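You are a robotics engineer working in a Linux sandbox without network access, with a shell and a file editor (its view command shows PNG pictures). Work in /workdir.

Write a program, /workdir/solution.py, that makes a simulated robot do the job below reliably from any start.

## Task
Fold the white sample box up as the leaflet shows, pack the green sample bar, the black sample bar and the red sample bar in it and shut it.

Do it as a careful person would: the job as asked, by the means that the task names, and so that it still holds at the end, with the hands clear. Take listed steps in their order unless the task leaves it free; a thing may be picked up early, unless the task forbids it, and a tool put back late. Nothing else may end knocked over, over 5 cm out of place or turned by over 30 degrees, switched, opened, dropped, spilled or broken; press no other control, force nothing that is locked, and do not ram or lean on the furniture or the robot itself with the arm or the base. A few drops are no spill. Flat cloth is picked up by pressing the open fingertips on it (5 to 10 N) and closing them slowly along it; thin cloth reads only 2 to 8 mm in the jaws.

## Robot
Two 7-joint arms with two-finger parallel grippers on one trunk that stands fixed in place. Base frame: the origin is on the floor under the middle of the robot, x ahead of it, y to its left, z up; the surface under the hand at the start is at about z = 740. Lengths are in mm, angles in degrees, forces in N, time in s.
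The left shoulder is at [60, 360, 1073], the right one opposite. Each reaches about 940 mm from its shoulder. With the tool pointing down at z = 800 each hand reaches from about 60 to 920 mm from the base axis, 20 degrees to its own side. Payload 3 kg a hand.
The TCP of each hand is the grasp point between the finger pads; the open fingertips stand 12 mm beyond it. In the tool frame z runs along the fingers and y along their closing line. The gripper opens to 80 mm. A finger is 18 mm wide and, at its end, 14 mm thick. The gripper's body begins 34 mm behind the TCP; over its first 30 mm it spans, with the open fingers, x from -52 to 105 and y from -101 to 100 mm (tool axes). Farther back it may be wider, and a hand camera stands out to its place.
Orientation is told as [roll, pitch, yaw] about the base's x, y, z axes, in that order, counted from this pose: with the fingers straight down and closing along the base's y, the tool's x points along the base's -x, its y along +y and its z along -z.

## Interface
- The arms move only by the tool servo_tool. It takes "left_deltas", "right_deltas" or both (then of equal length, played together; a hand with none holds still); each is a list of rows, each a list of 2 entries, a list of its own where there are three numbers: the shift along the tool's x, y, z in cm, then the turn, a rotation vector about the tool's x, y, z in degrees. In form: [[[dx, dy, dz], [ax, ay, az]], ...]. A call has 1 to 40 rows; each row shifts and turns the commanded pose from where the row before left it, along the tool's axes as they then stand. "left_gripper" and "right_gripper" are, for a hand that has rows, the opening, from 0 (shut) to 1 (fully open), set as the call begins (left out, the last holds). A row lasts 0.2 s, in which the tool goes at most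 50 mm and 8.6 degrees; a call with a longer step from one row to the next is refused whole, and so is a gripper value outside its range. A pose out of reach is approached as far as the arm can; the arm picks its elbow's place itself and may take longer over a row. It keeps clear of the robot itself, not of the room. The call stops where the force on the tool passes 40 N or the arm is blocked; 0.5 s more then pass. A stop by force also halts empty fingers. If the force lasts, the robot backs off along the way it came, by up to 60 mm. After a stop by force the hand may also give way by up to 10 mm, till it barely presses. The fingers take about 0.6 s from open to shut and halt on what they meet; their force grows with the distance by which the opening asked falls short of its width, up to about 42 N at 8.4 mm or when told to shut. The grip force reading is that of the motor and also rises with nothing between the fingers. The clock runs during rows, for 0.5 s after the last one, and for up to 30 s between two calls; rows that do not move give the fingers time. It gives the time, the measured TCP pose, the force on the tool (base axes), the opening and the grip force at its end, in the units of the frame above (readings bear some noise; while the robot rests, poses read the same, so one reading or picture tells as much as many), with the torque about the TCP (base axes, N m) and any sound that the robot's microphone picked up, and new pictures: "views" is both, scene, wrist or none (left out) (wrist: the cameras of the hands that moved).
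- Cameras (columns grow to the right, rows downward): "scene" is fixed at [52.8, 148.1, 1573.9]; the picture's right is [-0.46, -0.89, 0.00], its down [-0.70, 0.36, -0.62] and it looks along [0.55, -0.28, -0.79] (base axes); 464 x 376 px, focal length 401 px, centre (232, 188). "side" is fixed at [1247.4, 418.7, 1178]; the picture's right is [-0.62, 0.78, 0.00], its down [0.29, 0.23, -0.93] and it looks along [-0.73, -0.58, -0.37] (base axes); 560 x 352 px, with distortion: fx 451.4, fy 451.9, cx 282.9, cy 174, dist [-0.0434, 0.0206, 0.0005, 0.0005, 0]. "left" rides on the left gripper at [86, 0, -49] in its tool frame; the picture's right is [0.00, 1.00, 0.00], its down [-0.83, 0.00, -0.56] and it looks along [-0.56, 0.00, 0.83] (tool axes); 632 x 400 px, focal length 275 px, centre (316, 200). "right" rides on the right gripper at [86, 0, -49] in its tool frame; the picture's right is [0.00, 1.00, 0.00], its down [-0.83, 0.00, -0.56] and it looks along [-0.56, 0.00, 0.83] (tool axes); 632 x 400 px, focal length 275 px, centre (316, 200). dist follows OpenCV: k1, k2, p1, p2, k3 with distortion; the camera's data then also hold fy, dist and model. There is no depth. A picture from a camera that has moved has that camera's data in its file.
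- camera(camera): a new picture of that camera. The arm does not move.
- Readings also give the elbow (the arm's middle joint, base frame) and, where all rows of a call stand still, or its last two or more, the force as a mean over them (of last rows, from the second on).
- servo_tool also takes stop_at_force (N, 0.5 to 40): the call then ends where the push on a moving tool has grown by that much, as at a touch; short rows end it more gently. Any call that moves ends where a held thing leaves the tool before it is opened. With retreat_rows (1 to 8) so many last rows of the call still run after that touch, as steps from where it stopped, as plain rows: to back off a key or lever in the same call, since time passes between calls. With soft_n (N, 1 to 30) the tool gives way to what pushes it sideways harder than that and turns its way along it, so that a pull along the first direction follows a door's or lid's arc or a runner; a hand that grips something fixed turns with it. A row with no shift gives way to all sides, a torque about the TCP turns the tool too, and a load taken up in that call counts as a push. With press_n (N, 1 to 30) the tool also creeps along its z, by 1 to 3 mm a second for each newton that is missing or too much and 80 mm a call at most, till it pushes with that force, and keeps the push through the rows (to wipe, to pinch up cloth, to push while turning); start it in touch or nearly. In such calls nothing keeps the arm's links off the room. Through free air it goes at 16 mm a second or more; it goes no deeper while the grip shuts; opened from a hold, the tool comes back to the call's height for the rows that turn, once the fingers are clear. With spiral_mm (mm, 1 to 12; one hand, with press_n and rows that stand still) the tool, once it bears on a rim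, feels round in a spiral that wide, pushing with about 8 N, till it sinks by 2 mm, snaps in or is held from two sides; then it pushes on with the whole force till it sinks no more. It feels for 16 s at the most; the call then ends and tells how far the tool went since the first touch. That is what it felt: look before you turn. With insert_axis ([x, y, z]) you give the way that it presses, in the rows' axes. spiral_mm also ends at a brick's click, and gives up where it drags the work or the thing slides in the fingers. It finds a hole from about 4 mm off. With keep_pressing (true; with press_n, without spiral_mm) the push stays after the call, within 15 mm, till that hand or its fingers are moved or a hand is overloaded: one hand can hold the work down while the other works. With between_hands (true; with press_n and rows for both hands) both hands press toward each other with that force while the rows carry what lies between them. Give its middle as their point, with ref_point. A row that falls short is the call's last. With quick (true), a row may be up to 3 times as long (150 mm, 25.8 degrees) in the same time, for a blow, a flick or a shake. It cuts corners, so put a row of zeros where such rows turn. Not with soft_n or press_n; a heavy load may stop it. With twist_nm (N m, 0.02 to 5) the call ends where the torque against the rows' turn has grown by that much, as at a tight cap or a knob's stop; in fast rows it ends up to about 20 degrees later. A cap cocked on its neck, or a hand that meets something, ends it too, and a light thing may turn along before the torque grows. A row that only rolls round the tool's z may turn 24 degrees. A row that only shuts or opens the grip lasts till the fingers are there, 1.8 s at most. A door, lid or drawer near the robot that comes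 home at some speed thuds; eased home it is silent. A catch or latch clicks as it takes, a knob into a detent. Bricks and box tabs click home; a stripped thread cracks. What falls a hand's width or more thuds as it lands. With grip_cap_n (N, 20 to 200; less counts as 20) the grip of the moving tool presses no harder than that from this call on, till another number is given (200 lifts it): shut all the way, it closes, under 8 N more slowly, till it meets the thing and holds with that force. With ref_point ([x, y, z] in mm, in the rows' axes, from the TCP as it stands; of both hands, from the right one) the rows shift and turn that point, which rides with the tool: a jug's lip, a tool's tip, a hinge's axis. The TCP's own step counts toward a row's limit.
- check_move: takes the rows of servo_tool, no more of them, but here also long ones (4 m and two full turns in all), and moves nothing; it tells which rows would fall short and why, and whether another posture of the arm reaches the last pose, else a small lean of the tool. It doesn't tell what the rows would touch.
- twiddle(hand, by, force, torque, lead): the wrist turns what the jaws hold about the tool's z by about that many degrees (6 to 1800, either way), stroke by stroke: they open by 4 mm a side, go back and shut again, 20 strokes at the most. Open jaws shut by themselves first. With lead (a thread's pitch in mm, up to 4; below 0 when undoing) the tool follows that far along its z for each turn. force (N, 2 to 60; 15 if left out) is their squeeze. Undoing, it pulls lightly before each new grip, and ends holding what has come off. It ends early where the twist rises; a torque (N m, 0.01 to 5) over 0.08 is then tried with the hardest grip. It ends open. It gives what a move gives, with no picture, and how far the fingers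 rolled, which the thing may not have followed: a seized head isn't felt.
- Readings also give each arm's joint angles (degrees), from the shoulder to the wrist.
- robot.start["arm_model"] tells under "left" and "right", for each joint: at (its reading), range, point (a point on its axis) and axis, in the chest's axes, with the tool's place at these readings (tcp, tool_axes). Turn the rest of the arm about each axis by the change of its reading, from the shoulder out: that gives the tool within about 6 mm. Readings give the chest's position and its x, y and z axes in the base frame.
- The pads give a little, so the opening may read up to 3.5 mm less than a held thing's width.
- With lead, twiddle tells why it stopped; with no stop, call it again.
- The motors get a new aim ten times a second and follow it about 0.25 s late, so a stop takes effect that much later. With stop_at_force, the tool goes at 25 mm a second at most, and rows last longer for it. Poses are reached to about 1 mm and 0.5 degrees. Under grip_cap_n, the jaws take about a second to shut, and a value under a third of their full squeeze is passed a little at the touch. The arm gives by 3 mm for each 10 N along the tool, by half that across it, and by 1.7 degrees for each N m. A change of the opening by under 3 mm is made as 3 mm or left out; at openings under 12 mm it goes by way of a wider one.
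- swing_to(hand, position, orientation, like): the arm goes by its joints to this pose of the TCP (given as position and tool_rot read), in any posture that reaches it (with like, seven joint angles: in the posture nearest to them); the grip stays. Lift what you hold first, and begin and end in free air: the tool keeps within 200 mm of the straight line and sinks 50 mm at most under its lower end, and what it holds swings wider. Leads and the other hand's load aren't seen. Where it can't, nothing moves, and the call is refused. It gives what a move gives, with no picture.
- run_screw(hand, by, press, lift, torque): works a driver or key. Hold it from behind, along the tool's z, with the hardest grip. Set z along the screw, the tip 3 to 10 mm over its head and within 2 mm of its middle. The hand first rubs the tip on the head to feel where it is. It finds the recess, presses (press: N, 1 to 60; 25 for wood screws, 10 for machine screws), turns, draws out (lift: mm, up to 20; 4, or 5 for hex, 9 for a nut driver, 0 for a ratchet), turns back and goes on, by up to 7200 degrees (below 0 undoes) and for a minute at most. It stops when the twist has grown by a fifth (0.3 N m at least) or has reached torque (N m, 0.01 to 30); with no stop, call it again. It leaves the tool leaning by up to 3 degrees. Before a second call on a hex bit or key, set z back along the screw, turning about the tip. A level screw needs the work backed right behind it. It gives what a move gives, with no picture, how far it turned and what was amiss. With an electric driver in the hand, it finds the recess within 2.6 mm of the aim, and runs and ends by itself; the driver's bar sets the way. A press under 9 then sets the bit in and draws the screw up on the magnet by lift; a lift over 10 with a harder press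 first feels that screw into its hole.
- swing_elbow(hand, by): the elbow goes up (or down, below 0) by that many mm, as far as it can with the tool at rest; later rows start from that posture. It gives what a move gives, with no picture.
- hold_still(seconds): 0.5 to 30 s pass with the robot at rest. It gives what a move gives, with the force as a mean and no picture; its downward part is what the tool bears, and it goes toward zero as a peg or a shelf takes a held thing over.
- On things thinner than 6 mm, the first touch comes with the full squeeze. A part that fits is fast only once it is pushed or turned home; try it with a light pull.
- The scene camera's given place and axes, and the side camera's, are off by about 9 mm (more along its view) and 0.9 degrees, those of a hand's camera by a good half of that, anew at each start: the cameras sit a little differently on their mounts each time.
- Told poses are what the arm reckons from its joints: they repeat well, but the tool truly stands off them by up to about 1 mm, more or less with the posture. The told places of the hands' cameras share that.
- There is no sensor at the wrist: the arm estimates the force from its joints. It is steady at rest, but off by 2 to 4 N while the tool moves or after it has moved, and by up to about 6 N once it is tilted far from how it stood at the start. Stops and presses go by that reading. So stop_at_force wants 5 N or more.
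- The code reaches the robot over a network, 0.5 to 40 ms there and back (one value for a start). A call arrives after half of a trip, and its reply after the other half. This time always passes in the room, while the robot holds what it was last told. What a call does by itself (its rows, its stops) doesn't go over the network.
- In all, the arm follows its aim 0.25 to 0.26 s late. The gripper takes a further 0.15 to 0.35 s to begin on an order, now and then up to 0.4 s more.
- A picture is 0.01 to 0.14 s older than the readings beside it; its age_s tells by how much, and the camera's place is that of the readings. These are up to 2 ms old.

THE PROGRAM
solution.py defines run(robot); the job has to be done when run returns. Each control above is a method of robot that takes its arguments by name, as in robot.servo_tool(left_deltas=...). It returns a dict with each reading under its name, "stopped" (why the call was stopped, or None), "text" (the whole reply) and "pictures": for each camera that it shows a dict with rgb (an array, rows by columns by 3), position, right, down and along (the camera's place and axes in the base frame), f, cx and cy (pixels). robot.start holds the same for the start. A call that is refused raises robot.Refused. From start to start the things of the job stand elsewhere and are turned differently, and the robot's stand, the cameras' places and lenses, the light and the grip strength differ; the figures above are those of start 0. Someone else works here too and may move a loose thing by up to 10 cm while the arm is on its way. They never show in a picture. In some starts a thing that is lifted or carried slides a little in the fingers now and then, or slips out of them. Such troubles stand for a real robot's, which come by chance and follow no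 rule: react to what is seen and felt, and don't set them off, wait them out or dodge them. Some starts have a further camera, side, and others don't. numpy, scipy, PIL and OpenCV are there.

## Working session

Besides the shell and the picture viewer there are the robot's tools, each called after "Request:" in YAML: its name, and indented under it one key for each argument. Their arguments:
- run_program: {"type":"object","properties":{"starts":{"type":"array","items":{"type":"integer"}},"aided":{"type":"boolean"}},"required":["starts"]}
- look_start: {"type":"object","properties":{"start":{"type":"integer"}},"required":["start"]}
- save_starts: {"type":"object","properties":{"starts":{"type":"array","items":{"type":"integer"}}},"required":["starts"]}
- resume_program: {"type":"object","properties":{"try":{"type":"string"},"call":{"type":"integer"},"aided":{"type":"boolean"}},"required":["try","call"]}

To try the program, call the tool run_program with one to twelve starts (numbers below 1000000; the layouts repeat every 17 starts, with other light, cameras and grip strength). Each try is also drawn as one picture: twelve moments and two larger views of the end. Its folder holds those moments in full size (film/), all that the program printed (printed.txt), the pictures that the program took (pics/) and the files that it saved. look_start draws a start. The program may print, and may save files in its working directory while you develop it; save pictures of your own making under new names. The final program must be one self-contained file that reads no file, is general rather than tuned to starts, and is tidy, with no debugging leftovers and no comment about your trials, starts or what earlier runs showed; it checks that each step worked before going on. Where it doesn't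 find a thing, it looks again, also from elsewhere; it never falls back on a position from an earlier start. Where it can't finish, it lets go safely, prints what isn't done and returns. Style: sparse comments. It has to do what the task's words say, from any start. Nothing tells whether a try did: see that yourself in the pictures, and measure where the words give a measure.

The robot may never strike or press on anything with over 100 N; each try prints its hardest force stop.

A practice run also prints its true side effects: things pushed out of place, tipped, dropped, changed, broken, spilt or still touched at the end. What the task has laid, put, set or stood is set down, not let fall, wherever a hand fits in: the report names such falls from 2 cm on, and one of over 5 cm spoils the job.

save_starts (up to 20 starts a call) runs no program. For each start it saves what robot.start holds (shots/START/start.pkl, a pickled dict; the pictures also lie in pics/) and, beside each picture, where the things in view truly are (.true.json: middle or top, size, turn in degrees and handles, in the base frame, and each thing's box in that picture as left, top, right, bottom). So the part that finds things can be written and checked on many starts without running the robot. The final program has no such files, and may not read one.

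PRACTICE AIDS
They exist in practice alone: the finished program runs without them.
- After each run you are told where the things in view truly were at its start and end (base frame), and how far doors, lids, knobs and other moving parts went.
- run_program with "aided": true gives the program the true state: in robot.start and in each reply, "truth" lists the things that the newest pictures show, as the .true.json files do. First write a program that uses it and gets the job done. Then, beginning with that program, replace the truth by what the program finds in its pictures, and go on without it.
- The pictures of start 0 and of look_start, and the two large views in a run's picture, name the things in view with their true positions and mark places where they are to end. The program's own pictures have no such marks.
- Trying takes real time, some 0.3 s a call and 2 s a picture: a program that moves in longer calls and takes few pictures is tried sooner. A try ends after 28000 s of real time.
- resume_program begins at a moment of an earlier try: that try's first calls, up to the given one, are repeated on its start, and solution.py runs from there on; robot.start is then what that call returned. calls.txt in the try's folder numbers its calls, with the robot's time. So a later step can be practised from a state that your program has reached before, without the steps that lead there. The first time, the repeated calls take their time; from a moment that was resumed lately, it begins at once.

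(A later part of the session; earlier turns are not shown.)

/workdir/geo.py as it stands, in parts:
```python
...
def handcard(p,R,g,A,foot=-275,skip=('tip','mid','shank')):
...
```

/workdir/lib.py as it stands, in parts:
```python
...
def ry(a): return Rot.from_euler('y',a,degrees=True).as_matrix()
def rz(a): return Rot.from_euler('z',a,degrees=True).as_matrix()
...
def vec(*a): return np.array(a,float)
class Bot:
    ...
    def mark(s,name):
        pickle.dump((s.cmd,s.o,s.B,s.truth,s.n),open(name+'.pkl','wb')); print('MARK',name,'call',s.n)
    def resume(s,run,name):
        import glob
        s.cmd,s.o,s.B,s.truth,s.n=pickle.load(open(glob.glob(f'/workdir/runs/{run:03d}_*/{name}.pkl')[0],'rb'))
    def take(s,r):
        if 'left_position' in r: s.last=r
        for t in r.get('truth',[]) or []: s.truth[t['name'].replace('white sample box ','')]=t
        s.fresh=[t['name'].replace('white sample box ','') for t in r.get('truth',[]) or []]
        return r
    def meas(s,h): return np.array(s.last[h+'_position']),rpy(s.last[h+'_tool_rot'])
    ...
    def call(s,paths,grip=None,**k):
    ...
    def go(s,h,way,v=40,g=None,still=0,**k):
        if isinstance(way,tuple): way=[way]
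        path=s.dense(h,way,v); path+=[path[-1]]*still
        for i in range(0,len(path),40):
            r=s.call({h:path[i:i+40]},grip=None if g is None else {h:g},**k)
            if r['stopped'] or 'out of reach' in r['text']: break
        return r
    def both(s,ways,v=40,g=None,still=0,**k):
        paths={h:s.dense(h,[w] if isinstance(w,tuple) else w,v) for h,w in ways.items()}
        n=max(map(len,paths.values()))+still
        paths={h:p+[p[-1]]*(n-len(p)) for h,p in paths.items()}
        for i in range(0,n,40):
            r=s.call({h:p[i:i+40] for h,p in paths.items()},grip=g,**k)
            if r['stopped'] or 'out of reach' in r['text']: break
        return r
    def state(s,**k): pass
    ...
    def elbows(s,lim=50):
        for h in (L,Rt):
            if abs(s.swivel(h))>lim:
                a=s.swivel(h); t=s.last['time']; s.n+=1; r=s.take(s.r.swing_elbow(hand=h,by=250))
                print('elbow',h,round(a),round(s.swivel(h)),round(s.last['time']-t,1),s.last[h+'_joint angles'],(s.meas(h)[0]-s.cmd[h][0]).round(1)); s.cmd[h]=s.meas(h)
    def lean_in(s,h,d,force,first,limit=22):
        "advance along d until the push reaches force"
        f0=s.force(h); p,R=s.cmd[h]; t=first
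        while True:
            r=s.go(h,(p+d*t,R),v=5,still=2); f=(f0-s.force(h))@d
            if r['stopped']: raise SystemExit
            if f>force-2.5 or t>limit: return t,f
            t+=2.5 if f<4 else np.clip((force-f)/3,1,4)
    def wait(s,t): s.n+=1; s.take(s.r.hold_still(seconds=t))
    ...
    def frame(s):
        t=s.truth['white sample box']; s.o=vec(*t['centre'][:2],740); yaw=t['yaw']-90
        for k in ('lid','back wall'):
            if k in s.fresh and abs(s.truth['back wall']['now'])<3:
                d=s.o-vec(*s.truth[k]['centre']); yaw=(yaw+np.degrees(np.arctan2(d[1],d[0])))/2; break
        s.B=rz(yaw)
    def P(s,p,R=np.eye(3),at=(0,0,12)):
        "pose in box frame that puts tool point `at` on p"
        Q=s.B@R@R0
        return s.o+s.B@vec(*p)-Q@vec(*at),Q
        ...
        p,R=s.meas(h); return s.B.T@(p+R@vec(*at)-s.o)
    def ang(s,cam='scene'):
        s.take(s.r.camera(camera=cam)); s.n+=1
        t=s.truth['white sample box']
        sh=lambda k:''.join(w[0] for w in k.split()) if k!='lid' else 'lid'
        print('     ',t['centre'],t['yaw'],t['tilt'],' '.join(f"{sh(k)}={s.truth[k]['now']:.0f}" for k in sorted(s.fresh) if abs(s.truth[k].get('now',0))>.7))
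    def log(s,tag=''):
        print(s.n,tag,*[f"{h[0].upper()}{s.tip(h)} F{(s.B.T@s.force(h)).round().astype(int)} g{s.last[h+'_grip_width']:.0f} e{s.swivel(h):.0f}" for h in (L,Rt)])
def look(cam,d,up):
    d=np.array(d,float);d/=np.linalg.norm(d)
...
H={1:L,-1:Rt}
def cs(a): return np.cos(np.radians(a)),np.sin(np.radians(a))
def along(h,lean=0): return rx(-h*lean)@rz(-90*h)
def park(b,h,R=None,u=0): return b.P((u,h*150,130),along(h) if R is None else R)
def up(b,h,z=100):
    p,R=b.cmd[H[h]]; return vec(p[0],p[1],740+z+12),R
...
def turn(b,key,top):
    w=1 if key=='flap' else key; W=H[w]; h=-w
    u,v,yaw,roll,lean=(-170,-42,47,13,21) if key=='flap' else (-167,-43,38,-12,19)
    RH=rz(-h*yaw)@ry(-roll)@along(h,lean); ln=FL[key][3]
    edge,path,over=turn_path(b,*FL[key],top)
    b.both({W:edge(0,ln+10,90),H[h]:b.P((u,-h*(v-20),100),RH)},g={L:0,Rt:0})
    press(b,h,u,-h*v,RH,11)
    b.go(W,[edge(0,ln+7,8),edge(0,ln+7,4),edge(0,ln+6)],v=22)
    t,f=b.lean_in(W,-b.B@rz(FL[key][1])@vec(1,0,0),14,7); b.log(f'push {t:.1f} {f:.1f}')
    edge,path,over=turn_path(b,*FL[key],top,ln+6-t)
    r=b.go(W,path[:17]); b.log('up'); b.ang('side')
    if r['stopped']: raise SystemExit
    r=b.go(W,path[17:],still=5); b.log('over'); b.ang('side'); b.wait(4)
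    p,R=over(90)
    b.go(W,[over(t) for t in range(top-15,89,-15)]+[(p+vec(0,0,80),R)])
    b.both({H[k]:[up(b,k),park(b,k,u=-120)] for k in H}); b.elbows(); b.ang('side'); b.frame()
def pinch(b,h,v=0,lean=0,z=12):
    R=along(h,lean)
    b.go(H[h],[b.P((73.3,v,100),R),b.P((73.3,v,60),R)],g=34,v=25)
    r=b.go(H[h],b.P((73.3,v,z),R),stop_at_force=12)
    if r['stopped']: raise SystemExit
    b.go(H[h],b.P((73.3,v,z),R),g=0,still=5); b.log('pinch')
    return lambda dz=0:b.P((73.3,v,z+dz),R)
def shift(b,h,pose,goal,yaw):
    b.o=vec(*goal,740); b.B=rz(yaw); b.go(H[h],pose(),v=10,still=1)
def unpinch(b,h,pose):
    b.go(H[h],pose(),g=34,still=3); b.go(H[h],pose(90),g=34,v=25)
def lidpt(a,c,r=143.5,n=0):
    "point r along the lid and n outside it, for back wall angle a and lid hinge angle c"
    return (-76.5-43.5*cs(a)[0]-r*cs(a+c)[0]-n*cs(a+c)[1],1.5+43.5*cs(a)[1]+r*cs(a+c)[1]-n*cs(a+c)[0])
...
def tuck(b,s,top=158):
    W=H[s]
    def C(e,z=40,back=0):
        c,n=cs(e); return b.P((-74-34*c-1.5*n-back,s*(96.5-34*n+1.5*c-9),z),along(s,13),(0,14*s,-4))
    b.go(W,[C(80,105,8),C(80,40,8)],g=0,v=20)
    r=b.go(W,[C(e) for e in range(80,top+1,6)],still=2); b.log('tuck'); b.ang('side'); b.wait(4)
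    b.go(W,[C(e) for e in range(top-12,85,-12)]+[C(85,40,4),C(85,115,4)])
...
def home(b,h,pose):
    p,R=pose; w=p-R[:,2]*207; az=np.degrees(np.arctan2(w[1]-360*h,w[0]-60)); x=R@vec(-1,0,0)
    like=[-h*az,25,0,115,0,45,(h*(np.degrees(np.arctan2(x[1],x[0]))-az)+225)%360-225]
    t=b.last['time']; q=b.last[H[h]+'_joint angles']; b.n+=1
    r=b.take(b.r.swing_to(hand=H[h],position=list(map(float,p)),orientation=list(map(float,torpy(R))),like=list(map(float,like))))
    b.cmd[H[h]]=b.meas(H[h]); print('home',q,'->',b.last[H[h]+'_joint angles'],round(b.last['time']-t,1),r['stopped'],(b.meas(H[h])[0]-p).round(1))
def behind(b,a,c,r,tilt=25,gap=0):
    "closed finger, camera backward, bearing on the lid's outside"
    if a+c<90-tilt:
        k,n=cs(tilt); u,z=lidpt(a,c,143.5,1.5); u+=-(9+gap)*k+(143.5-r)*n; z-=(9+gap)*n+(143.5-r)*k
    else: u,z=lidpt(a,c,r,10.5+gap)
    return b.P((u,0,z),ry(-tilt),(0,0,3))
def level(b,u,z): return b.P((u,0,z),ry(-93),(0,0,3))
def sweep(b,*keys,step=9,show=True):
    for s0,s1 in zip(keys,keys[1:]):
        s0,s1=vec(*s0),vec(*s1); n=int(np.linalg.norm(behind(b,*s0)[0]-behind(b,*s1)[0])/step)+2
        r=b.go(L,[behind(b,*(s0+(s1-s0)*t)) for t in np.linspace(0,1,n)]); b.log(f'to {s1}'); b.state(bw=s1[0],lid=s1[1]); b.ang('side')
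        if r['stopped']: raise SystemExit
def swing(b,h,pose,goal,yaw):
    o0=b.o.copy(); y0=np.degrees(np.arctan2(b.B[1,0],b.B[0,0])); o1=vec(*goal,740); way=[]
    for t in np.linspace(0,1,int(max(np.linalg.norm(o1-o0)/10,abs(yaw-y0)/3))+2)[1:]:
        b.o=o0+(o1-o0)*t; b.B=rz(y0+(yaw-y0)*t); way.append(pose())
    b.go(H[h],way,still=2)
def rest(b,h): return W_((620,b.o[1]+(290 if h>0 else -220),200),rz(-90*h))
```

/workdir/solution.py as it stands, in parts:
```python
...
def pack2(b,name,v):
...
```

```bash
cd /workdir && sed -n '1,/^def run/p' e.py | sed '$d' >> lib.py && cat >> lib.py <<'E'
def tucks(b):
    pose=pinch(b,1,55,20,18); tuck(b,-1); unpinch(b,1,pose)
    b.both({H[k]:[up(b,k),park(b,k,u=-120)] for k in H}); b.elbows(); b.ang('side'); b.frame()
    pose=pinch(b,-1,-55,20,18); tuck(b,1); b.state(rbe=90,lbe=90)
    b.go(L,rest(b,1)); home(b,1,rest(b,1)); unpinch(b,-1,pose)
def backwall(b):
    pose=pinch(b,-1,0,0,14); swing(b,-1,pose,(520,-5),-90)
    b.go(L,[level(b,-320,100),level(b,-300,-28),level(b,-238,-28)],g=0,v=25)
    sweep(b,(0,0,118,93,17),(0,0,118,93,0),(14,6,118,93,0),(45,8,119,93,0),(88,8,121,88,0)); b.wait(4)
    sweep(b,(88,8,121,88,0),(44,0,120,93,5),(44,0,120,93,40),step=18)
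    b.go(L,[level(b,-300,150),rest(b,1)],v=20); b.state(bw=50); home(b,1,rest(b,1))
    unpinch(b,-1,pose); b.go(Rt,rest(b,-1)); b.ang('side'); b.frame()
E
python - <<'E'
s=open('lib.py').read()
s=s.replace("    def ang(s,cam='scene'):\n        s.take(s.r.camera(camera=cam)); s.n+=1\n","    quiet=False\n    def ang(s,cam='scene'):\n        s.take(s.r.camera(camera=cam)); s.n+=1\n        if s.quiet: return\n")
s=s.replace("    def log(s,tag=''):\n","    def log(s,tag=''):\n        if s.quiet: return\n")
s=s.replace("b.cmd[H[h]]=b.meas(H[h]); print('home'","b.cmd[H[h]]=b.meas(H[h]); b.quiet or print('home'")
s=s.replace("                print('elbow'","                s.quiet or print('elbow'")
open('lib.py','w').write(s)
E
cat > e.py <<'E'
def show(b,c='side'): b.quiet=False; b.ang(c); b.quiet=True
def run(robot):
    b=Bot(robot); b.resume(20,'h'); b.state(rs=88,ls=88,rfe=90,lfe=90,rbe=80,lbe=80,fw=90,wt=80,iw=100); b.quiet=True
    b.elbows(); b.go(L,park(b,1,u=-200))
    pose=pinch(b,-1); shift(b,-1,pose,(582,-10),0); unpinch(b,-1,pose); b.ang('side'); b.frame()
    b.go(Rt,park(b,-1,u=-120)); b.elbows(); b.mark('h')
    turn(b,'flap',150); b.state(lf=90); show(b); b.mark('i')
    turn(b,1,145); b.state(rlw=90)
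    turn(b,-1,150); b.state(llw=90); show(b); b.mark('k')
    tucks(b); backwall(b); show(b); b.mark('m')
    for n,v in (('green',41),('black',-41),('red',0)): pack2(b,n,v)
    home(b,-1,rest(b,-1)); home(b,1,rest(b,1)); b.ang('side'); b.frame(); b.mark('o'); b.quiet=False
    b.go(L,[level(b,-330,150),level(b,-270,70)],g=0,v=25)
    sweep(b,(50,0,118,93,25),(50,0,118,93,0),(88,12,121,85,0),(90,42,125,52,0),(90,62,128,32,0),(90,80,130,14,0),(90,90,130,5,0))
    b.mark('p')
    print(b.lean_in(L,vec(0,0,-1),12,2)); b.log('press'); b.ang('side'); b.wait(8)
    p,R=b.cmd[L]
    for dz in (16,30,130): b.go(L,(p+vec(0,0,dz),R),v=8); b.ang('side')
E
cat lib.py e.py > solution.py && python dry.py 5 2>&1 | cut -c1-170 | grep -v "REACH\|cam-table" | tail -30
```

```text
184 [('l', [-269.0, 15.0, 97.0])] [(125, 'l7', 'fore'), ('j6', 9)]
185 [('l', [-120.0, 150.0, 130.0]), ('r', [-120.0, -150.0, 130.0])] [(134, 'l7', 'fore')]
-- i
hold (12, 0)
191 [('l', [-205.0, 148.0, -0.0])] [('j6', 4)]
192 [('l', [-205.0, 142.0, -0.0])] [('j6', 4)]
193 [('l', [-205.0, 108.0, 27.0])] [('j6', 5)]
195 [('l', [-205.0, 76.0, 13.0])] [('j6', 7)]
198 [('l', [-205.0, 99.0, 96.0])] [('j6', 8)]
hold (12, 0)
204 [('r', [-205.0, -148.0, -0.0])] [('j6', 2)]
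205 [('r', [-205.0, -142.0, -0.0])] [('j6', 3)]
206 [('r', [-205.0, -108.0, 27.0])] [('j6', 3)]
208 [('r', [-205.0, -75.0, 12.0])] [('j6', 6)]
211 [('r', [-205.0, -99.0, 96.0])] [('j6', 7)]
-- k
218 [('r', [-103.0, -51.0, 24.0])] [('j6', 15)]
230 [('l', [-103.0, 51.0, 24.0])] [('j6', 15)]
-- m
[807.  24.] -118.0
[-29. 287.   9.] -118.0
[ 825. -121.] -166.0
[116. 305.   9.] -166.0
[224. 309.   9.] -4.0
-- o
316 [('l', [6.0, -0.0, 139.0])] [(-1, 'body-lf')]
318 [('l', [36.0, -0.0, 107.0])] [(-1, 'body-lid')]
320 [('l', [52.0, -0.0, 69.0])] [(3, 'body-lid')]
-- p
(12, 0)
```

Request:
resume_program:
  try: "runs/020_start0"
  call: 164
  aided: true

```text
start 0: the program ran to its end; ended at 612 s after 180 calls; force stops 2, the hardest at 48 N; side effects: carton lid is still touched; picture: runs/031_start0/film.png
truly, at the start (base frame, mm): white sample box middle [585.0, -111.0, 741.0], turned 81.0 degrees; green sample bar middle [807.0, 24.0, 749.0], turned -118.0 degrees; white sample box inside top [584.0, -111.0, 743.0], turned 81.0 degrees; black sample bar middle [825.0, -121.0, 749.0], turned -166.0 degrees; red sample bar middle [829.0, -229.0, 749.0], turned -4.0 degrees; sample box leaflet middle [538.0, -405.0, 873.0], turned -177.0 degrees; white sample box left back ear middle [470.0, -212.0, 741.0], turned to 0.0 degrees (shut 90.0, open 0.0); white sample box left side middle [567.0, -228.0, 741.0], turned to 0.0 degrees (shut 90.0, open 0.0); white sample box left lid wing middle [377.0, -187.0, 741.0], turned to 0.0 degrees (shut 90.0, open 0.0); white sample box right side middle [604.0, 6.0, 741.0], turned to 0.0 degrees (shut 90.0, open 0.0); white sample box right back ear middle [507.0, 21.0, 741.0], turned to 0.0 degrees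 (shut 90.0, open 0.0); white sample box right front ear middle [703.0, -10.0, 741.0], turned to -0.0 degrees (shut 90.0, open 0.0); white sample box left front ear middle [666.0, -243.0, 741.0], turned to -0.0 degrees (shut 90.0, open 0.0); white sample box back wall middle [488.0, -95.0, 741.0], turned to -0.0 degrees (shut 90.0, open 0.0); white sample box lid middle [396.0, -81.0, 741.0], turned to 0.0 degrees (shut 90.0, open 0.0); white sample box right lid wing middle [411.0, 26.0, 741.0], turned to 0.0 degrees (shut 90.0, open 0.0)
truly, at the end (base frame, mm): white sample box middle [525.0, -14.0, 741.0], turned 0.0 degrees; green sample bar middle [584.0, -10.0, 752.0], turned 180.0 degrees; black sample bar middle [463.0, -9.0, 752.0], turned 179.0 degrees; red sample bar middle [524.0, -9.0, 752.0], turned 0.0 degrees; white sample box lid flap middle [525.0, -82.0, 803.0], turned to 81.1 degrees (shut 90.0, open 0.0); white sample box wall top middle [525.0, -88.0, 784.0], turned to 90.9 degrees (shut 90.0, open 0.0); white sample box lid middle [525.0, -6.0, 802.0], turned to 76.8 degrees (shut 90.0, open 0.0); white sample box inner wall middle [525.0, -84.0, 763.0], turned to 88.1 degrees (shut 90.0, open 0.0); white sample box front wall middle [525.0, -91.0, 763.0], turned to 89.3 degrees (shut 90.0, open 0.0); white sample box left front ear middle [455.0, -87.0, 763.0], turned to 89.6 degrees (shut 90.0, open 0.0); white sample box right front ear middle [594.0, -88.0, 763.0], turned to 89.6 degrees (shut 90.0, open 0.0); white sample box left lid wing middle [433.0, -12.0, 787.0], turned to 88.8 degrees (shut 90.0, open 0.0); white sample box right lid wing middle [617.0, -14.0, 787.0], turned to 89.2 degrees (shut 90.0, open 0.0); white sample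 box left side middle [428.0, -13.0, 763.0], turned to 89.1 degrees (shut 90.0, open 0.0); white sample box right side middle [622.0, -15.0, 763.0], turned to 89.1 degrees (shut 90.0, open 0.0); white sample box back wall middle [526.0, 63.0, 763.0], turned to 89.2 degrees (shut 90.0, open 0.0)
truly, parts that move: white sample box left back ear turns from 90 (shut) to 0 (open) degrees: 0 at the start, 0 to 157.7 on the way, 92.1 at the end; white sample box left side turns from 90 (shut) to 0 (open) degrees: 0 at the start, 0 to 133.4 on the way, 89.1 at the end; white sample box left lid wing turns from 90 (shut) to 0 (open) degrees: 0 at the start, 0 to 152.4 on the way, 88.8 at the end; white sample box right side turns from 90 (shut) to 0 (open) degrees: 0 at the start, 0 to 134.3 on the way, 89.1 at the end; white sample box right back ear turns from 90 (shut) to 0 (open) degrees: 0 at the start, -0.3 to 156.1 on the way, 91.3 at the end; white sample box right front ear turns from 90 (shut) to 0 (open) degrees: -0 at the start, -0.3 to 140.4 on the way, 89.6 at the end; white sample box left front ear turns from 90 (shut) to 0 (open) degrees: -0 at the start, -0 to 139.9 on the way, 89.6 at the end; white sample box back wall turns from 90 (shut) to 0 (open) degrees: -0 at the start, -1.3 to 90.6 on the way, 89.2 at the end
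=88 rbe=91 rfe=90 rlw=89 rs=89 wt=82
MARK m call 280
   ! 283 stopped in row 5 (left hand): the force on the tool changed by as much as was asked; the commanded pose now lies on the row's line, as far along as the tool got
[728.  25.] -118.0
   ! 293 stopped in row 1 (right hand): the force on the tool changed by as much as was asked; the commanded pose now lies on the row's line, as far along as the tool go
[-2. 41. 12.] 180.0
   ! 300 stopped in row 5 (right hand): the force on the tool changed by as much as was asked; the commanded pose now lies on the row's line, as far along as the tool go
[ 791. -121.] -166.0
   ! 309 stopped in row 1 (right hand): the force on the tool passed its limit at 40 N (the readings are from after the stop); the commanded pose is now the measured one
[ -3. -61.  12.] 179.0
   ! 324 stopped in row 1 (right hand): the force on the tool changed by as much as was asked; the commanded pose now lies on the row's line, as far along as the tool go
[-4.  0. 12.] 0.0
MARK o call 331
333 to [ 50.   0. 118.  93.   0.] L[-179.6    0.1  118.9] F[-4  2  1] g0 e85 R[219.9  97.8 200. ] F[ 1 -2 -1] g47 e-13
      [522.0, -5.0, 741.0] 0.0 0 bw=51 lbe=92 llw=89 ls=89 lid=1 lf=88 rbe=91 rfe=90 rlw=89 rs=89
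335 to [ 88.  12. 121.  85.   0.] L[-58.5  -0.2 164.8] F[-3  1  1] g0 e76 R[220.   97.7 199.9] F[ 1 -3 -1] g47 e-13
      [522.0, -5.0, 741.0] 0.0 0 bw=91 iw=97 lbe=92 llw=89 ls=89 lid=9 lf=88 rbe=91 rlw=89 rs=89 wt=82
337 to [ 90.  42. 125.  52.   0.] L[  6.1   0.4 140. ] F[-2  0  2] g0 e41 R[220.   97.6 200. ] F[ 1 -3 -1] g47 e-13
      [522.0, -6.0, 741.0] 0.0 0 bw=91 fw=89 iw=97 llw=89 ls=89 lid=41 lf=88 rbe=91 rlw=89 rs=89 wt=82
339 to [ 90.  62. 128.  32.   0.] L[ 35.3  -0.4 106.5] F[-3  0  2] g0 e23 R[219.9  97.8 200. ] F[ 0 -2 -2] g47 e-13
      [522.0, -6.0, 741.0] 0.0 0 fw=89 iw=97 lfe=90 llw=89 ls=89 lid=61 lf=88 rfe=90 rlw=89 rs=89 wt=82
341 to [ 90.  80. 130.  14.   0.] L[51.3  1.  78.4] F[-7 -4 19] g0 e-7 R[219.9  97.3 200.3] F[ 1 -2 -1] g47 e-13
      [523.0, -9.0, 741.0] 0.0 0 fw=89 iw=95 lfe=90 llw=89 ls=89 lid=75 lf=88 rfe=90 rlw=89 rs=89 wt=84
   ! 343 stopped in row 4 (left hand): the force on the tool passed its limit at 48 N (the readings are from after the stop); the commanded pose is now the measured one
343 to [ 90.  90. 130.   5.   0.] L[53.3  1.1 76.6] F[-2 -1  0] g0 e-11 R[220.3  97.5 200.1] F[ 2 -2 -1] g47 e-13
      [525.0, -14.0, 741.0] 0.0 0 fw=89 iw=88 lfe=90 llw=89 ls=89 lid=77 lf=81 rfe=90 rlw=89 rs=89 wt=91
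```

```bash
cd /workdir
cat > e.py <<'E'
def run(robot):
    b=Bot(robot); b.resume(31,'o'); b.cmd[L]=behind(b,90,62,128,32,0); b.n=340
    sweep(b,(90,62,128,32,0),(82,72,128,28,0),(82,84,128,18,0),(82,92,128,10,0),(90,90,133,5,0))
    b.mark('p')
    print(b.lean_in(L,vec(0,0,-1),12,2)); b.log('press'); b.ang('side'); b.wait(8); b.mark('q')
    p,R=b.cmd[L]
    for dz in (16,30,130): b.go(L,(p+vec(0,0,dz),R),v=8); b.ang('side')
E
cat lib.py e.py > solution.py
```

```text
(no output)
```

Request:
resume_program:
  try: "runs/031_start0"
  call: 340
  aided: true

```text
start 0: the program ran to its end; ended at 614 s after 8 calls; force stops 2, the hardest at 46 N; side effects: carton lid is still touched; picture: runs/032_start0/film.png
truly, at the start (base frame, mm): white sample box middle [585.0, -111.0, 741.0], turned 81.0 degrees; green sample bar middle [807.0, 24.0, 749.0], turned -118.0 degrees; white sample box inside top [584.0, -111.0, 743.0], turned 81.0 degrees; black sample bar middle [825.0, -121.0, 749.0], turned -166.0 degrees; red sample bar middle [829.0, -229.0, 749.0], turned -4.0 degrees; sample box leaflet middle [538.0, -405.0, 873.0], turned -177.0 degrees; white sample box left back ear middle [470.0, -212.0, 741.0], turned to 0.0 degrees (shut 90.0, open 0.0); white sample box left side middle [567.0, -228.0, 741.0], turned to 0.0 degrees (shut 90.0, open 0.0); white sample box left lid wing middle [377.0, -187.0, 741.0], turned to 0.0 degrees (shut 90.0, open 0.0); white sample box right side middle [604.0, 6.0, 741.0], turned to 0.0 degrees (shut 90.0, open 0.0); white sample box right back ear middle [507.0, 21.0, 741.0], turned to 0.0 degrees (shut 90.0, open 0.0); white sample box right front ear middle [703.0, -10.0,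 741.0], turned to -0.0 degrees (shut 90.0, open 0.0); white sample box left front ear middle [666.0, -243.0, 741.0], turned to -0.0 degrees (shut 90.0, open 0.0); white sample box back wall middle [488.0, -95.0, 741.0], turned to -0.0 degrees (shut 90.0, open 0.0); white sample box lid middle [396.0, -81.0, 741.0], turned to 0.0 degrees (shut 90.0, open 0.0); white sample box right lid wing middle [411.0, 26.0, 741.0], turned to 0.0 degrees (shut 90.0, open 0.0)
truly, at the end (base frame, mm): white sample box middle [525.0, -14.0, 741.0], turned -1.0 degrees; green sample bar middle [584.0, -10.0, 752.0], turned 179.0 degrees; white sample box inside top [525.0, -12.0, 743.0], turned -1.0 degrees; black sample bar middle [462.0, -8.0, 752.0], turned 179.0 degrees; red sample bar middle [523.0, -10.0, 752.0], turned -1.0 degrees; white sample box lid flap middle [524.0, -83.0, 803.0], turned to 81.7 degrees (shut 90.0, open 0.0); white sample box lid middle [525.0, -7.0, 802.0], turned to 75.6 degrees (shut 90.0, open 0.0); white sample box wall top middle [524.0, -87.0, 784.0], turned to 92.0 degrees (shut 90.0, open 0.0); white sample box inner wall middle [524.0, -83.0, 763.0], turned to 87.1 degrees (shut 90.0, open 0.0); white sample box front wall middle [524.0, -91.0, 763.0], turned to 89.3 degrees (shut 90.0, open 0.0); white sample box right lid wing middle [617.0, -15.0, 787.0], turned to 89.2 degrees (shut 90.0, open 0.0); white sample box left lid wing middle [433.0, -13.0, 787.0], turned to 88.8 degrees (shut 90.0, open 0.0); white sample box right side middle [622.0, -15.0, 763.0], turned to 89.2 degrees (shut 90.0, open 0.0); white sample box left side middle [428.0, -12.0, 763.0], turned to 89.2 degrees (shut 90.0, open 0.0); white sample box back wall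 middle [526.0, 63.0, 763.0], turned to 90.6 degrees (shut 90.0, open 0.0); white sample box right back ear middle [598.0, 58.0, 763.0], turned to 91.5 degrees (shut 90.0, open 0.0)
truly, parts that move: white sample box left back ear turns from 90 (shut) to 0 (open) degrees: 0 at the start, 0 to 157.7 on the way, 92.1 at the end; white sample box left side turns from 90 (shut) to 0 (open) degrees: 0 at the start, 0 to 89.2 on the way, 89.2 at the end; white sample box left lid wing turns from 90 (shut) to 0 (open) degrees: 0 at the start, 0 to 152.4 on the way, 88.8 at the end; white sample box right side turns from 90 (shut) to 0 (open) degrees: 0 at the start, 0 to 89.2 on the way, 89.2 at the end; white sample box right back ear turns from 90 (shut) to 0 (open) degrees: 0 at the start, 0 to 156.1 on the way, 91.5 at the end; white sample box right front ear turns from 90 (shut) to 0 (open) degrees: -0 at the start, -0 to -0 on the way, -0 at the end; white sample box left front ear turns from 90 (shut) to 0 (open) degrees: -0 at the start, -0 to -0 on the way, -0 at the end; white sample box back wall turns from 90 (shut) to 0 (open) degrees: -0 at the start, -0.6 to 90.7 on the way, 90.6 at the end
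341 to [ 82.  72. 128.  28.   0.] L[ 31.7  -0.2 102.3] F[-1  0  2] g0 e16 R[219.7  97.9 199.6] F[ 1 -1 -1] g47 e-11
      [522.0, -6.0, 741.0] 0.0 0 bw=91 fw=89 iw=97 llw=89 ls=89 lid=62 lf=88 rbe=91 rlw=89 rs=89 wt=82
343 to [ 82.  84. 128.  18.   0.] L[41.2 -0.3 77.4] F[-2 -1  2] g0 e-1 R[219.7  97.9 199.5] F[ 1 -1 -2] g47 e-11
      [522.0, -6.0, 741.0] 0.0 0 bw=91 fw=89 iw=97 lbe=92 llw=89 ls=89 lid=75 lf=88 rlw=89 rs=89 wt=82
345 to [ 82.  92. 128.  10.   0.] L[45.1  2.2 76.3] F[-10  -9  34] g0 e-13 R[220.1  97.7 200.5] F[ 1 -1 -2] g47 e-11
      [524.0, -9.0, 741.0] 0.0 0 bw=91 fw=89 iw=88 lbe=92 llw=89 ls=89 lid=75 lf=88 rlw=89 rs=89 wt=90
   ! 347 stopped in row 3 (left hand): the force on the tool passed its limit at 46 N (the readings are from after the stop); the commanded pose is now the measured one
347 to [ 90.  90. 133.   5.   0.] L[46.   2.5 75.1] F[-2  0  1] g0 e-13 R[221.1  98.3 200. ] F[ 1 -1 -1] g47 e-11
      [525.0, -14.0, 741.0] -1.0 0 bw=91 fw=89 iw=87 lbe=92 llw=89 ls=89 lid=76 lf=82 rlw=89 rs=89 wt=92
```

```bash
cd /workdir
cat >> lib.py <<'E'
def onflap(b,t,phi,d,gap=0,tilt=35):
    u,z=lidpt(90,t-90,142.5); c,n=cs(t+phi)
    return b.P((u-d*c-(10.5+gap)*n,0,z+d*n-(10.5+gap)*c),ry(tilt)@rz(180),(0,0,3))
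E
cat > e.py <<'E'
def run(robot):
    b=Bot(robot); b.resume(31,'o'); b.cmd[L]=behind(b,90,62,128,32,0); b.n=340; b.state(rs=88,ls=88,rfe=90,lfe=90,rbe=90,lbe=90,fw=90,wt=80,iw=100,lf=97,llw=97,rlw=94,bw=90,lid=62)
    sweep(b,(90,62,128,32,0),(90,68,95,40,0))
    b.go(Rt,[onflap(b,158,88,22,60),onflap(b,158,88,22,8)],g=0,v=20)
    b.go(Rt,onflap(b,158,100,22),v=4); b.log('flap'); b.ang('side'); b.state(lid=79)
    T=np.arange(159,170)
    b.call({L:[behind(b,90,t-90,95,np.interp(t,(158,169),(40,32))) for t in T],Rt:[onflap(b,t,100,np.interp(t,(158,169),(22,14))) for t in T]}); b.log('in'); b.ang('side')
    b.go(Rt,[onflap(b,169,100,14,30),rest(b,-1)],v=20); b.state(lid=90)
    sweep(b,(90,79,95,32,0),(90,90,100,10,0))
    b.mark('p')
    print(b.lean_in(L,vec(0,0,-1),12,2)); b.log('press'); b.ang('side'); b.wait(8); b.mark('q')
    p,R=b.cmd[L]
    for dz in (16,30,130): b.go(L,(p+vec(0,0,dz),R),v=8); b.ang('side')
E
cat lib.py e.py > solution.py;  python dry.py 15 2>&1 | cut -c1-170
```

```text
-- p
(12, 0)
-- q
```

Request:
resume_program:
  try: "runs/031_start0"
  call: 340
  aided: true

```text
start 0: the program ran to its end; ended at 641 s after 22 calls; force stops 0; side effects: none; picture: runs/033_start0/film.png
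truly, at the start (base frame, mm): white sample box middle [585.0, -111.0, 741.0], turned 81.0 degrees; green sample bar middle [807.0, 24.0, 749.0], turned -118.0 degrees; white sample box inside top [584.0, -111.0, 743.0], turned 81.0 degrees; black sample bar middle [825.0, -121.0, 749.0], turned -166.0 degrees; red sample bar middle [829.0, -229.0, 749.0], turned -4.0 degrees; sample box leaflet middle [538.0, -405.0, 873.0], turned -177.0 degrees; white sample box left back ear middle [470.0, -212.0, 741.0], turned to 0.0 degrees (shut 90.0, open 0.0); white sample box left side middle [567.0, -228.0, 741.0], turned to 0.0 degrees (shut 90.0, open 0.0); white sample box left lid wing middle [377.0, -187.0, 741.0], turned to 0.0 degrees (shut 90.0, open 0.0); white sample box right side middle [604.0, 6.0, 741.0], turned to 0.0 degrees (shut 90.0, open 0.0); white sample box right back ear middle [507.0, 21.0, 741.0], turned to 0.0 degrees (shut 90.0, open 0.0); white sample box right front ear middle [703.0, -10.0, 741.0], turned to -0.0 degrees (shut 90.0, open 0.0); white sample box left front ear middle [666.0, -243.0, 741.0], turned to -0.0 degrees (shut 90.0, open 0.0); white sample box back wall middle [488.0, -95.0, 741.0], turned to -0.0 degrees (shut 90.0, open 0.0); white sample box lid middle [396.0, -81.0, 741.0], turned to 0.0 degrees (shut 90.0, open 0.0); white sample box right lid wing middle [411.0, 26.0, 741.0], turned to 0.0 degrees (shut 90.0, open 0.0)
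truly, at the end (base frame, mm): white sample box middle [522.0, -6.0, 741.0], turned 0.0 degrees; green sample bar middle [581.0, -2.0, 752.0], turned 180.0 degrees; white sample box inside top [522.0, -4.0, 743.0], turned 0.0 degrees; black sample bar middle [459.0, -1.0, 752.0], turned -180.0 degrees; red sample bar middle [520.0, -3.0, 752.0], turned 0.0 degrees; white sample box lid flap middle [522.0, 39.0, 907.0], turned to 88.4 degrees (shut 90.0, open 0.0); white sample box lid middle [522.0, 76.0, 844.0], turned to 55.3 degrees (shut 90.0, open 0.0); white sample box wall top middle [522.0, -80.0, 785.0], turned to 82.3 degrees (shut 90.0, open 0.0); white sample box right lid wing middle [614.0, 60.0, 842.0], turned to 89.1 degrees (shut 90.0, open 0.0); white sample box left lid wing middle [430.0, 60.0, 842.0], turned to 88.8 degrees (shut 90.0, open 0.0); white sample box inner wall middle [522.0, -76.0, 764.0], turned to 96.7 degrees (shut 90.0, open 0.0); white sample box front wall middle [522.0, -83.0, 763.0], turned to 89.4 degrees (shut 90.0, open 0.0); white sample box right side middle [619.0, -6.0, 763.0], turned to 89.4 degrees (shut 90.0, open 0.0); white sample box left side middle [425.0, -6.0, 763.0], turned to 89.5 degrees (shut 90.0, open 0.0); white sample box back wall middle [522.0, 84.0, 758.0], turned to 51.6 degrees (shut 90.0, open 0.0); white sample box right back ear middle [594.0, 68.0, 763.0], turned to 88.3 degrees (shut 90.0, open 0.0)
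truly, parts that move: white sample box left back ear turns from 90 (shut) to 0 (open) degrees: 0 at the start, 0 to 0 on the way, 0 at the end; white sample box left side turns from 90 (shut) to 0 (open) degrees: 0 at the start, 0 to 89.5 on the way, 89.5 at the end; white sample box left lid wing turns from 90 (shut) to 0 (open) degrees: 0 at the start, 0 to 88.8 on the way, 88.8 at the end; white sample box right side turns from 90 (shut) to 0 (open) degrees: 0 at the start, 0 to 89.4 on the way, 89.4 at the end; white sample box right back ear turns from 90 (shut) to 0 (open) degrees: 0 at the start, 0 to 91.6 on the way, 88.3 at the end; white sample box right front ear turns from 90 (shut) to 0 (open) degrees: -0 at the start, -0 to -0 on the way, -0 at the end; white sample box left front ear turns from 90 (shut) to 0 (open) degrees: -0 at the start, -0 to -0 on the way, -0 at the end; white sample box back wall turns from 90 (shut) to 0 (open) degrees: -0 at the start, -0 to 90.7 on the way, 51.6 at the end
341 to [90. 68. 95. 40.  0.] L[13.3 -0.3 83. ] F[-2 -1  3] g0 e45 R[219.8  97.9 199.5] F[ 1 -1 -1] g47 e-11
      [522.0, -6.0, 741.0] 0.0 0 bw=91 fw=89 iw=97 llw=89 ls=89 lid=68 lf=88 rbe=91 rlw=89 rs=89 wt=82
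344 flap L[12.8  0.  83.6] F[-5 -2  2] g0 e45 R[64.9  0.6 71. ] F[ 3 -2 -2] g0 e-43
      [522.0, -6.0, 741.0] 0.0 0 bw=90 fw=89 iw=97 llw=89 ls=89 lid=69 lf=116 rbe=91 rlw=89 rs=89 wt=82
346 in L[18.8 -0.1 66.3] F[-4  1  4] g0 e34 R[68.8  0.6 51.1] F[ 5 -2  3] g0 e-49
      [522.0, -6.0, 741.0] 0.0 0 bw=87 fw=89 iw=97 llw=89 ls=89 lid=83 lf=116 rbe=91 rlw=89 rs=89 wt=82
349 to [ 90.  90. 100.  10.   0.] L[24.4 -0.2 47.4] F[-2  0  2] g0 e-19 R[219.1  97.4 199.8] F[ 0 -2 -1] g0 e-4
      [522.0, -6.0, 741.0] 0.0 0 bw=91 fw=89 iw=97 llw=89 ls=89 lid=90 lf=91 rbe=92 rlw=89 rs=89 wt=82
MARK p call 350
(np.float64(8.7), np.float64(11.600000000000001))
354 press L[24.4 -0.3 43.2] F[-4 -5 14] g0 e-18 R[219.1  97.2 200. ] F[ 0 -2 -1] g0 e-4
      [522.0, -6.0, 741.0] 0.0 0 bw=91 fw=89 iw=97 llw=89 ls=90 lid=92 lf=88 rbe=92 rlw=89 rs=89 wt=82
MARK q call 356
      [522.0, -6.0, 741.0] 0.0 0 bw=87 fw=89 iw=97 llw=89 ls=90 lid=90 lf=89 rbe=89 rlw=89 rs=89 wt=82
      [522.0, -6.0, 741.0] 0.0 0 bw=86 fw=89 iw=97 llw=89 ls=90 lid=83 lf=90 rbe=89 rlw=89 rs=89 wt=82
      [522.0, -6.0, 741.0] 0.0 0 bw=52 fw=89 iw=97 llw=89 ls=90 lid=55 lf=88 rbe=88 rlw=89 rs=89 wt=82
```

```bash
cd /workdir
python - <<'E'
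s=open('lib.py').read()
s=s.replace("b.log('over'); b.ang('side'); b.wait(4)","b.log('over'); b.ang('side'); top>120 and b.wait(4)")
s=s.replace("    unpinch(b,-1,pose); b.go(Rt,rest(b,-1)); b.ang('side'); b.frame()\n","    swing(b,-1,pose,(545,-5),0); unpinch(b,-1,pose); b.go(Rt,rest(b,-1)); b.ang('side'); b.frame()\n")
s+='''
def onwing(b,s,a,c,th,r=105,d=22,gap=0,lean=22):
    k,n=cs(th); u,z=lidpt(a,c,r,-(d*n-10.5*k))
    return b.P((u,s*(92+d*k+10.5*n+gap),z),along(s,lean),(0,0,3))
def carry(b,*keys,step=8):
    for s0,s1 in zip(keys,keys[1:]):
        s0,s1=vec(*s0),vec(*s1); n=int(np.linalg.norm(onwing(b,1,*s0)[0]-onwing(b,1,*s1)[0])/step)+2
        r=b.call({H[s]:[onwing(b,s,*(s0+(s1-s0)*t)) for t in np.linspace(0,1,n)] for s in H}); b.state(bw=s1[0],lid=s1[1]); b.log(f'to {s1}'); b.ang('side')
        if r['stopped']: raise SystemExit
def show(b,c='side'): q=b.quiet; b.quiet=False; b.ang(c); b.quiet=q
'''
open('lib.py','w').write(s)
E
cat > e.py <<'E'
def run(robot):
    b=Bot(robot); b.resume(31,'h'); b.state(rs=88,ls=88,rfe=90,lfe=90,rbe=80,lbe=80,fw=90,wt=80,iw=100); b.quiet=True
    turn(b,'flap',164); b.state(lf=97); b.mark('i')
    turn(b,1,95); b.state(rlw=55)
    turn(b,-1,95); b.state(llw=55); show(b); b.mark('k')
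    tucks(b); backwall(b); show(b); b.mark('m')
    for n,v in (('green',41),('black',-41),('red',0)): pack2(b,n,v)
    home(b,-1,rest(b,-1)); home(b,1,rest(b,1)); b.ang('side'); b.frame(); b.mark('o'); b.quiet=False
    b.both({H[s]:[(onwing(b,s,50,0,50,gap=25)[0]+vec(0,0,80),onwing(b,s,50,0,50)[1]),onwing(b,s,50,0,50,gap=25)] for s in H},g={L:0,Rt:0},v=20)
    carry(b,(50,0,50,105,22,25),(50,0,50,105,22,0),(50,0,70,105,22,-2),(50,0,90,105,22,-3.5),step=3)
    carry(b,(50,0,90,105,22,-3.5),(88,8,90,106,22,-3.5),(90,35,90,107,22,-3.5),(90,50,90,108,22,-3.5),(90,66,90,108,22,-3.5)); b.mark('p')
    carry(b,(90,66,90,108,22,-3.5),(90,66,90,108,22,15),step=4); b.wait(3); b.ang('side')
E
cat lib.py e.py > solution.py && python dry.py 8 2>&1 | cut -c1-170 | grep -v "REACH\|cam-table" | sed -n '/-- k/,$p'
```

```text
-- k
215 [('l', [73.0, 55.0, 18.0])] [(6, 'body-wt')]
216 [('l', [73.0, 55.0, 18.0])] [(6, 'body-wt')]
217 [('r', [-103.0, -51.0, 24.0])] [('j6', 15)]
222 [('l', [73.0, 55.0, 18.0])] [(6, 'body-wt')]
227 [('r', [73.0, -55.0, 18.0])] [(6, 'body-wt')]
228 [('r', [73.0, -55.0, 18.0])] [(6, 'body-wt')]
229 [('l', [-103.0, 51.0, 24.0])] [('j6', 15)]
235 [('r', [73.0, -55.0, 18.0])] [(6, 'body-wt')]
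256 [('r', [73.0, 0.0, 14.0])] [(-1, 'cam-lid')]
-- m
[807.  24.] -118.0
274 [('r', [-3.0, 41.0, 6.0])] [(7, 'body-rs')]
275 [('r', [-3.0, 41.0, 6.0])] [(7, 'body-rs')]
[262.  29.   9.] -118.0
[ 825. -121.] -166.0
290 [('r', [-3.0, -41.0, 6.0])] [(7, 'body-ls')]
291 [('r', [-3.0, -41.0, 6.0])] [(7, 'body-ls')]
[ 280. -116.    9.] -166.0
305 [('r', [-3.0, 0.0, 6.0])] [(7, 'body-rs')]
306 [('r', [-3.0, 0.0, 6.0])] [(7, 'body-rs')]
[ 284. -224.    9.] -4.0
-- o
320 [('l', [3.0, 96.0, 112.0]), ('r', [3.0, -96.0, 112.0])] [(-1, 'body-rlw'), (-1, 'body-llw')]
322 [('l', [20.0, 96.0, 89.0]), ('r', [20.0, -96.0, 89.0])] [(-1, 'block-lid'), (-1, 'block-lid')]
324 [('l', [31.0, 96.0, 60.0]), ('r', [31.0, -96.0, 60.0])] [(-1, 'block-lid'), (-1, 'block-lid')]
-- p
```

```bash
cd /workdir && python - <<'E'
import runpy,numpy as np,geo
m=runpy.run_path('solution.py'); G=m['run'].__globals__
class B:
    o=np.zeros(3); B=np.eye(3); P=m['Bot'].P
b=B()
for a,c,th in ((50,0,50),(50,0,90),(70,4,90),(88,8,90),(90,35,90),(90,50,90),(90,66,90)):
    A=dict(rs=88,ls=88,rfe=90,lfe=90,rbe=90,lbe=90,fw=90,wt=80,iw=100,lf=97,llw=th,rlw=th,bw=a,lid=c)
    p,R=G['onwing'](b,1,a,c,th,107,22,0)
    print(a,c,th,p.round(),geo.handcard(p,R,0,A,-2000),geo.handcard(p,R,0,A,-2000,skip=('tip','body','cam','block','l7','nub','strut'))[0])
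E
```

```text
50 0 50 [-165.  115.  126.] ((14, 'body-rlw'), (125, 'cam-table')) (-1, 'mid1-rlw')
50 0 90 [-156.  104.  134.] ((14, 'body-lf'), (133, 'cam-table')) (3, 'mid1-rlw')
70 4 90 [-100.  104.  154.] ((14, 'body-lf'), (153, 'cam-table')) (3, 'mid1-rlw')
88 8 90 [-45. 104. 152.] ((7, 'body-lid'), (151, 'cam-table')) (3, 'mid1-rlw')
90 35 90 [  3. 104. 123.] ((4, 'body-lid'), (122, 'cam-table')) (3, 'mid1-rlw')
90 50 90 [ 20. 104. 100.] ((5, 'body-lid'), (99, 'cam-table')) (3, 'mid1-rlw')
90 66 90 [ 30. 104.  71.] ((8, 'body-lid'), (71, 'cam-table')) (3, 'mid1-rlw')
```

```bash
cd /workdir && sed -i 's/gap=0,lean=22)/gap=0,lean=30)/' lib.py && cat lib.py e.py > solution.py
```

```text
(no output)
```

Request:
resume_program:
  try: "runs/031_start0"
  call: 175
  aided: true

```text
start 0: the program ran to its end; ended at 612 s after 173 calls; force stops 0; side effects: none; picture: runs/034_start0/film.png
truly, at the start (base frame, mm): white sample box middle [585.0, -111.0, 741.0], turned 81.0 degrees; green sample bar middle [807.0, 24.0, 749.0], turned -118.0 degrees; white sample box inside top [584.0, -111.0, 743.0], turned 81.0 degrees; black sample bar middle [825.0, -121.0, 749.0], turned -166.0 degrees; red sample bar middle [829.0, -229.0, 749.0], turned -4.0 degrees; sample box leaflet middle [538.0, -405.0, 873.0], turned -177.0 degrees; white sample box left back ear middle [470.0, -212.0, 741.0], turned to 0.0 degrees (shut 90.0, open 0.0); white sample box left side middle [567.0, -228.0, 741.0], turned to 0.0 degrees (shut 90.0, open 0.0); white sample box left lid wing middle [377.0, -187.0, 741.0], turned to 0.0 degrees (shut 90.0, open 0.0); white sample box right side middle [604.0, 6.0, 741.0], turned to 0.0 degrees (shut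 90.0, open 0.0); white sample box right back ear middle [507.0, 21.0, 741.0], turned to 0.0 degrees (shut 90.0, open 0.0); white sample box right front ear middle [703.0, -10.0, 741.0], turned to -0.0 degrees (shut 90.0, open 0.0); white sample box left front ear middle [666.0, -243.0, 741.0], turned to -0.0 degrees (shut 90.0, open 0.0); white sample box back wall middle [488.0, -95.0, 741.0], turned to -0.0 degrees (shut 90.0, open 0.0); white sample box lid middle [396.0, -81.0, 741.0], turned to 0.0 degrees (shut 90.0, open 0.0); white sample box right lid wing middle [411.0, 26.0, 741.0], turned to 0.0 degrees (shut 90.0, open 0.0)
truly, at the end (base frame, mm): white sample box middle [546.0, -5.0, 741.0], turned 89.0 degrees; green sample bar middle [544.0, 58.0, 752.0], turned -91.0 degrees; white sample box inside top [544.0, -4.0, 743.0], turned 89.0 degrees; black sample bar middle [544.0, -64.0, 752.0], turned -91.0 degrees; red sample bar middle [543.0, -3.0, 752.0], turned 89.0 degrees; white sample box left side middle [545.0, -101.0, 763.0], turned to 88.8 degrees (shut 90.0, open 0.0); white sample box right side middle [547.0, 92.0, 763.0], turned to 88.8 degrees (shut 90.0, open 0.0); white sample box left back ear middle [472.0, -76.0, 763.0], turned to 91.4 degrees (shut 90.0, open 0.0); white sample box right back ear middle [474.0, 69.0, 763.0], turned to 91.3 degrees (shut 90.0, open 0.0); white sample box wall top middle [619.0, -5.0, 785.0], turned to 82.3 degrees (shut 90.0, open 0.0); white sample box inner wall middle [615.0, -5.0, 764.0], turned to 96.7 degrees (shut 90.0, open 0.0); white sample box front wall middle [623.0, -5.0, 763.0], turned to 89.4 degrees (shut 90.0, open 0.0); white sample box back wall middle [452.0, -4.0, 754.0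], turned to 36.6 degrees (shut 90.0, open 0.0); white sample box left lid wing middle [381.0, -106.0, 821.0], turned to 49.2 degrees (shut 90.0, open 0.0); white sample box right lid wing middle [383.0, 100.0, 821.0], turned to 48.1 degrees (shut 90.0, open 0.0); white sample box lid middle [377.0, -3.0, 809.0], turned to -0.4 degrees (shut 90.0, open 0.0)
truly, parts that move: white sample box left back ear turns from 90 (shut) to 0 (open) degrees: 0 at the start, 0 to 156.3 on the way, 91.4 at the end; white sample box left side turns from 90 (shut) to 0 (open) degrees: 0 at the start, 0 to 88.9 on the way, 88.8 at the end; white sample box left lid wing turns from 90 (shut) to 0 (open) degrees: 0 at the start, 0 to 93 on the way, 49.2 at the end; white sample box right side turns from 90 (shut) to 0 (open) degrees: 0 at the start, 0 to 88.9 on the way, 88.8 at the end; white sample box right back ear turns from 90 (shut) to 0 (open) degrees: 0 at the start, 0 to 156.6 on the way, 91.3 at the end; white sample box right front ear turns from 90 (shut) to 0 (open) degrees: -0 at the start, -0 to -0 on the way, -0 at the end; white sample box left front ear turns from 90 (shut) to 0 (open) degrees: -0 at the start, -0 to -0 on the way, -0 at the end; white sample box back wall turns from 90 (shut) to 0 (open) degrees: -0 at the start, -0.6 to 86.2 on the way, 36.6 at the end
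stopped in row 4 (left hand): the force on the tool changed by as much as was asked; the commanded pose now lies on the row's line, as far along as the tool got
[739.  24.] -119.0
[-2.7 41.  12. ] -91.0
   ! 298 stopped in row 5 (right hand): the force on the tool changed by as much as was asked; the commanded pose now lies on the row's line, as far along as the tool go
[ 795. -121.] -169.0
[ -1. -60.  12.] -91.0
   ! 322 stopped in row 1 (right hand): the force on the tool changed by as much as was asked; the commanded pose now lies on the row's line, as far along as the tool go
[-3.   0.9 12. ] 89.0
MARK o call 329
331 to [ 50.   0.  50. 105.  22.   0.] L[-164.   108.5  114. ] F[-1  1  0] g0 e-17 R[-164.1 -109.5  113.3] F[-1 -1  0] g0 e20
      [546.0, -5.0, 741.0] 89.0 0 bw=37 iw=97 lbe=91 llw=49 ls=89 lf=94 rbe=91 rlw=48 rs=89 wt=82
333 to [ 50.   0.  70. 105.  22.  -2.] L[-158.1  102.2  118. ] F[1 2 1] g0 e-17 R[-159.4 -102.5  118.1] F[-2 -2 -1] g0 e19
      [546.0, -5.0, 741.0] 89.0 0 bw=37 iw=97 lbe=91 llw=49 ls=89 lf=94 rbe=91 rlw=48 rs=89 wt=82
335 to [ 50.    0.   90.  105.   22.   -3.5] L[-154.1   93.5  121.4] F[1 2 0] g0 e-15 R[-154.8  -94.   120.8] F[-1 -2 -1] g0 e18
      [546.0, -5.0, 741.0] 89.0 0 bw=37 iw=97 lbe=91 llw=49 ls=89 lf=94 rbe=91 rlw=48 rs=89 wt=82
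337 to [ 88.    8.   90.  106.   22.   -3.5] L[-44.2  94.8 138.9] F[0 2 1] g0 e-0 R[-45.6 -94.4 139.5] F[-2 -1  0] g0 e10
      [546.0, -5.0, 741.0] 89.0 0 bw=37 iw=97 lbe=91 llw=49 ls=89 lf=94 rbe=91 rlw=48 rs=89 wt=82
339 to [ 90.   35.   90.  107.   22.   -3.5] L[  3.8  94.3 111.4] F[0 2 1] g0 e8 R[  2.8 -94.4 111.7] F[-2 -2 -2] g0 e8
      [546.0, -5.0, 741.0] 89.0 0 bw=37 fw=89 iw=97 lbe=91 llw=49 ls=89 rbe=91 rlw=48 rs=89 wt=82
341 to [ 90.   50.   90.  108.   22.   -3.5] L[21.6 95.3 88.7] F[0 3 1] g0 e11 R[ 20.6 -94.9  89.2] F[-1 -2  0] g0 e6
      [546.0, -5.0, 741.0] 89.0 0 bw=37 fw=89 iw=97 lbe=91 llw=49 ls=89 rbe=91 rlw=48 rs=89 wt=82
343 to [ 90.   66.   90.  108.   22.   -3.5] L[31.3 95.  59.9] F[0 2 1] g0 e10 R[ 30.9 -95.2  60.2] F[-3 -1 -1] g0 e5
      [546.0, -5.0, 741.0] 89.0 0 bw=37 fw=89 iw=97 lbe=91 llw=49 ls=89 rbe=91 rlw=48 rs=89 wt=82
MARK p call 344
345 to [ 90.  66.  90. 108.  22.  15.] L[ 31.8 113.5  60. ] F[-2  2  1] g0 e10 R[  31.2 -112.9   60.2] F[-1 -1  0] g0 e6
      [546.0, -5.0, 741.0] 89.0 0 bw=37 fw=89 iw=97 lbe=91 llw=49 ls=89 rbe=91 rlw=48 rs=89 wt=82
      [546.0, -5.0, 741.0] 89.0 0 bw=37 fw=89 iw=97 lbe=91 llw=49 ls=89 rbe=91 rlw=48 rs=89 wt=82
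```

```bash
cd /workdir && grep MARK runs/031_start0/printed.txt
```

```text
MARK h call 175
MARK i call 195
MARK k call 231
MARK m call 280
MARK o call 331
```

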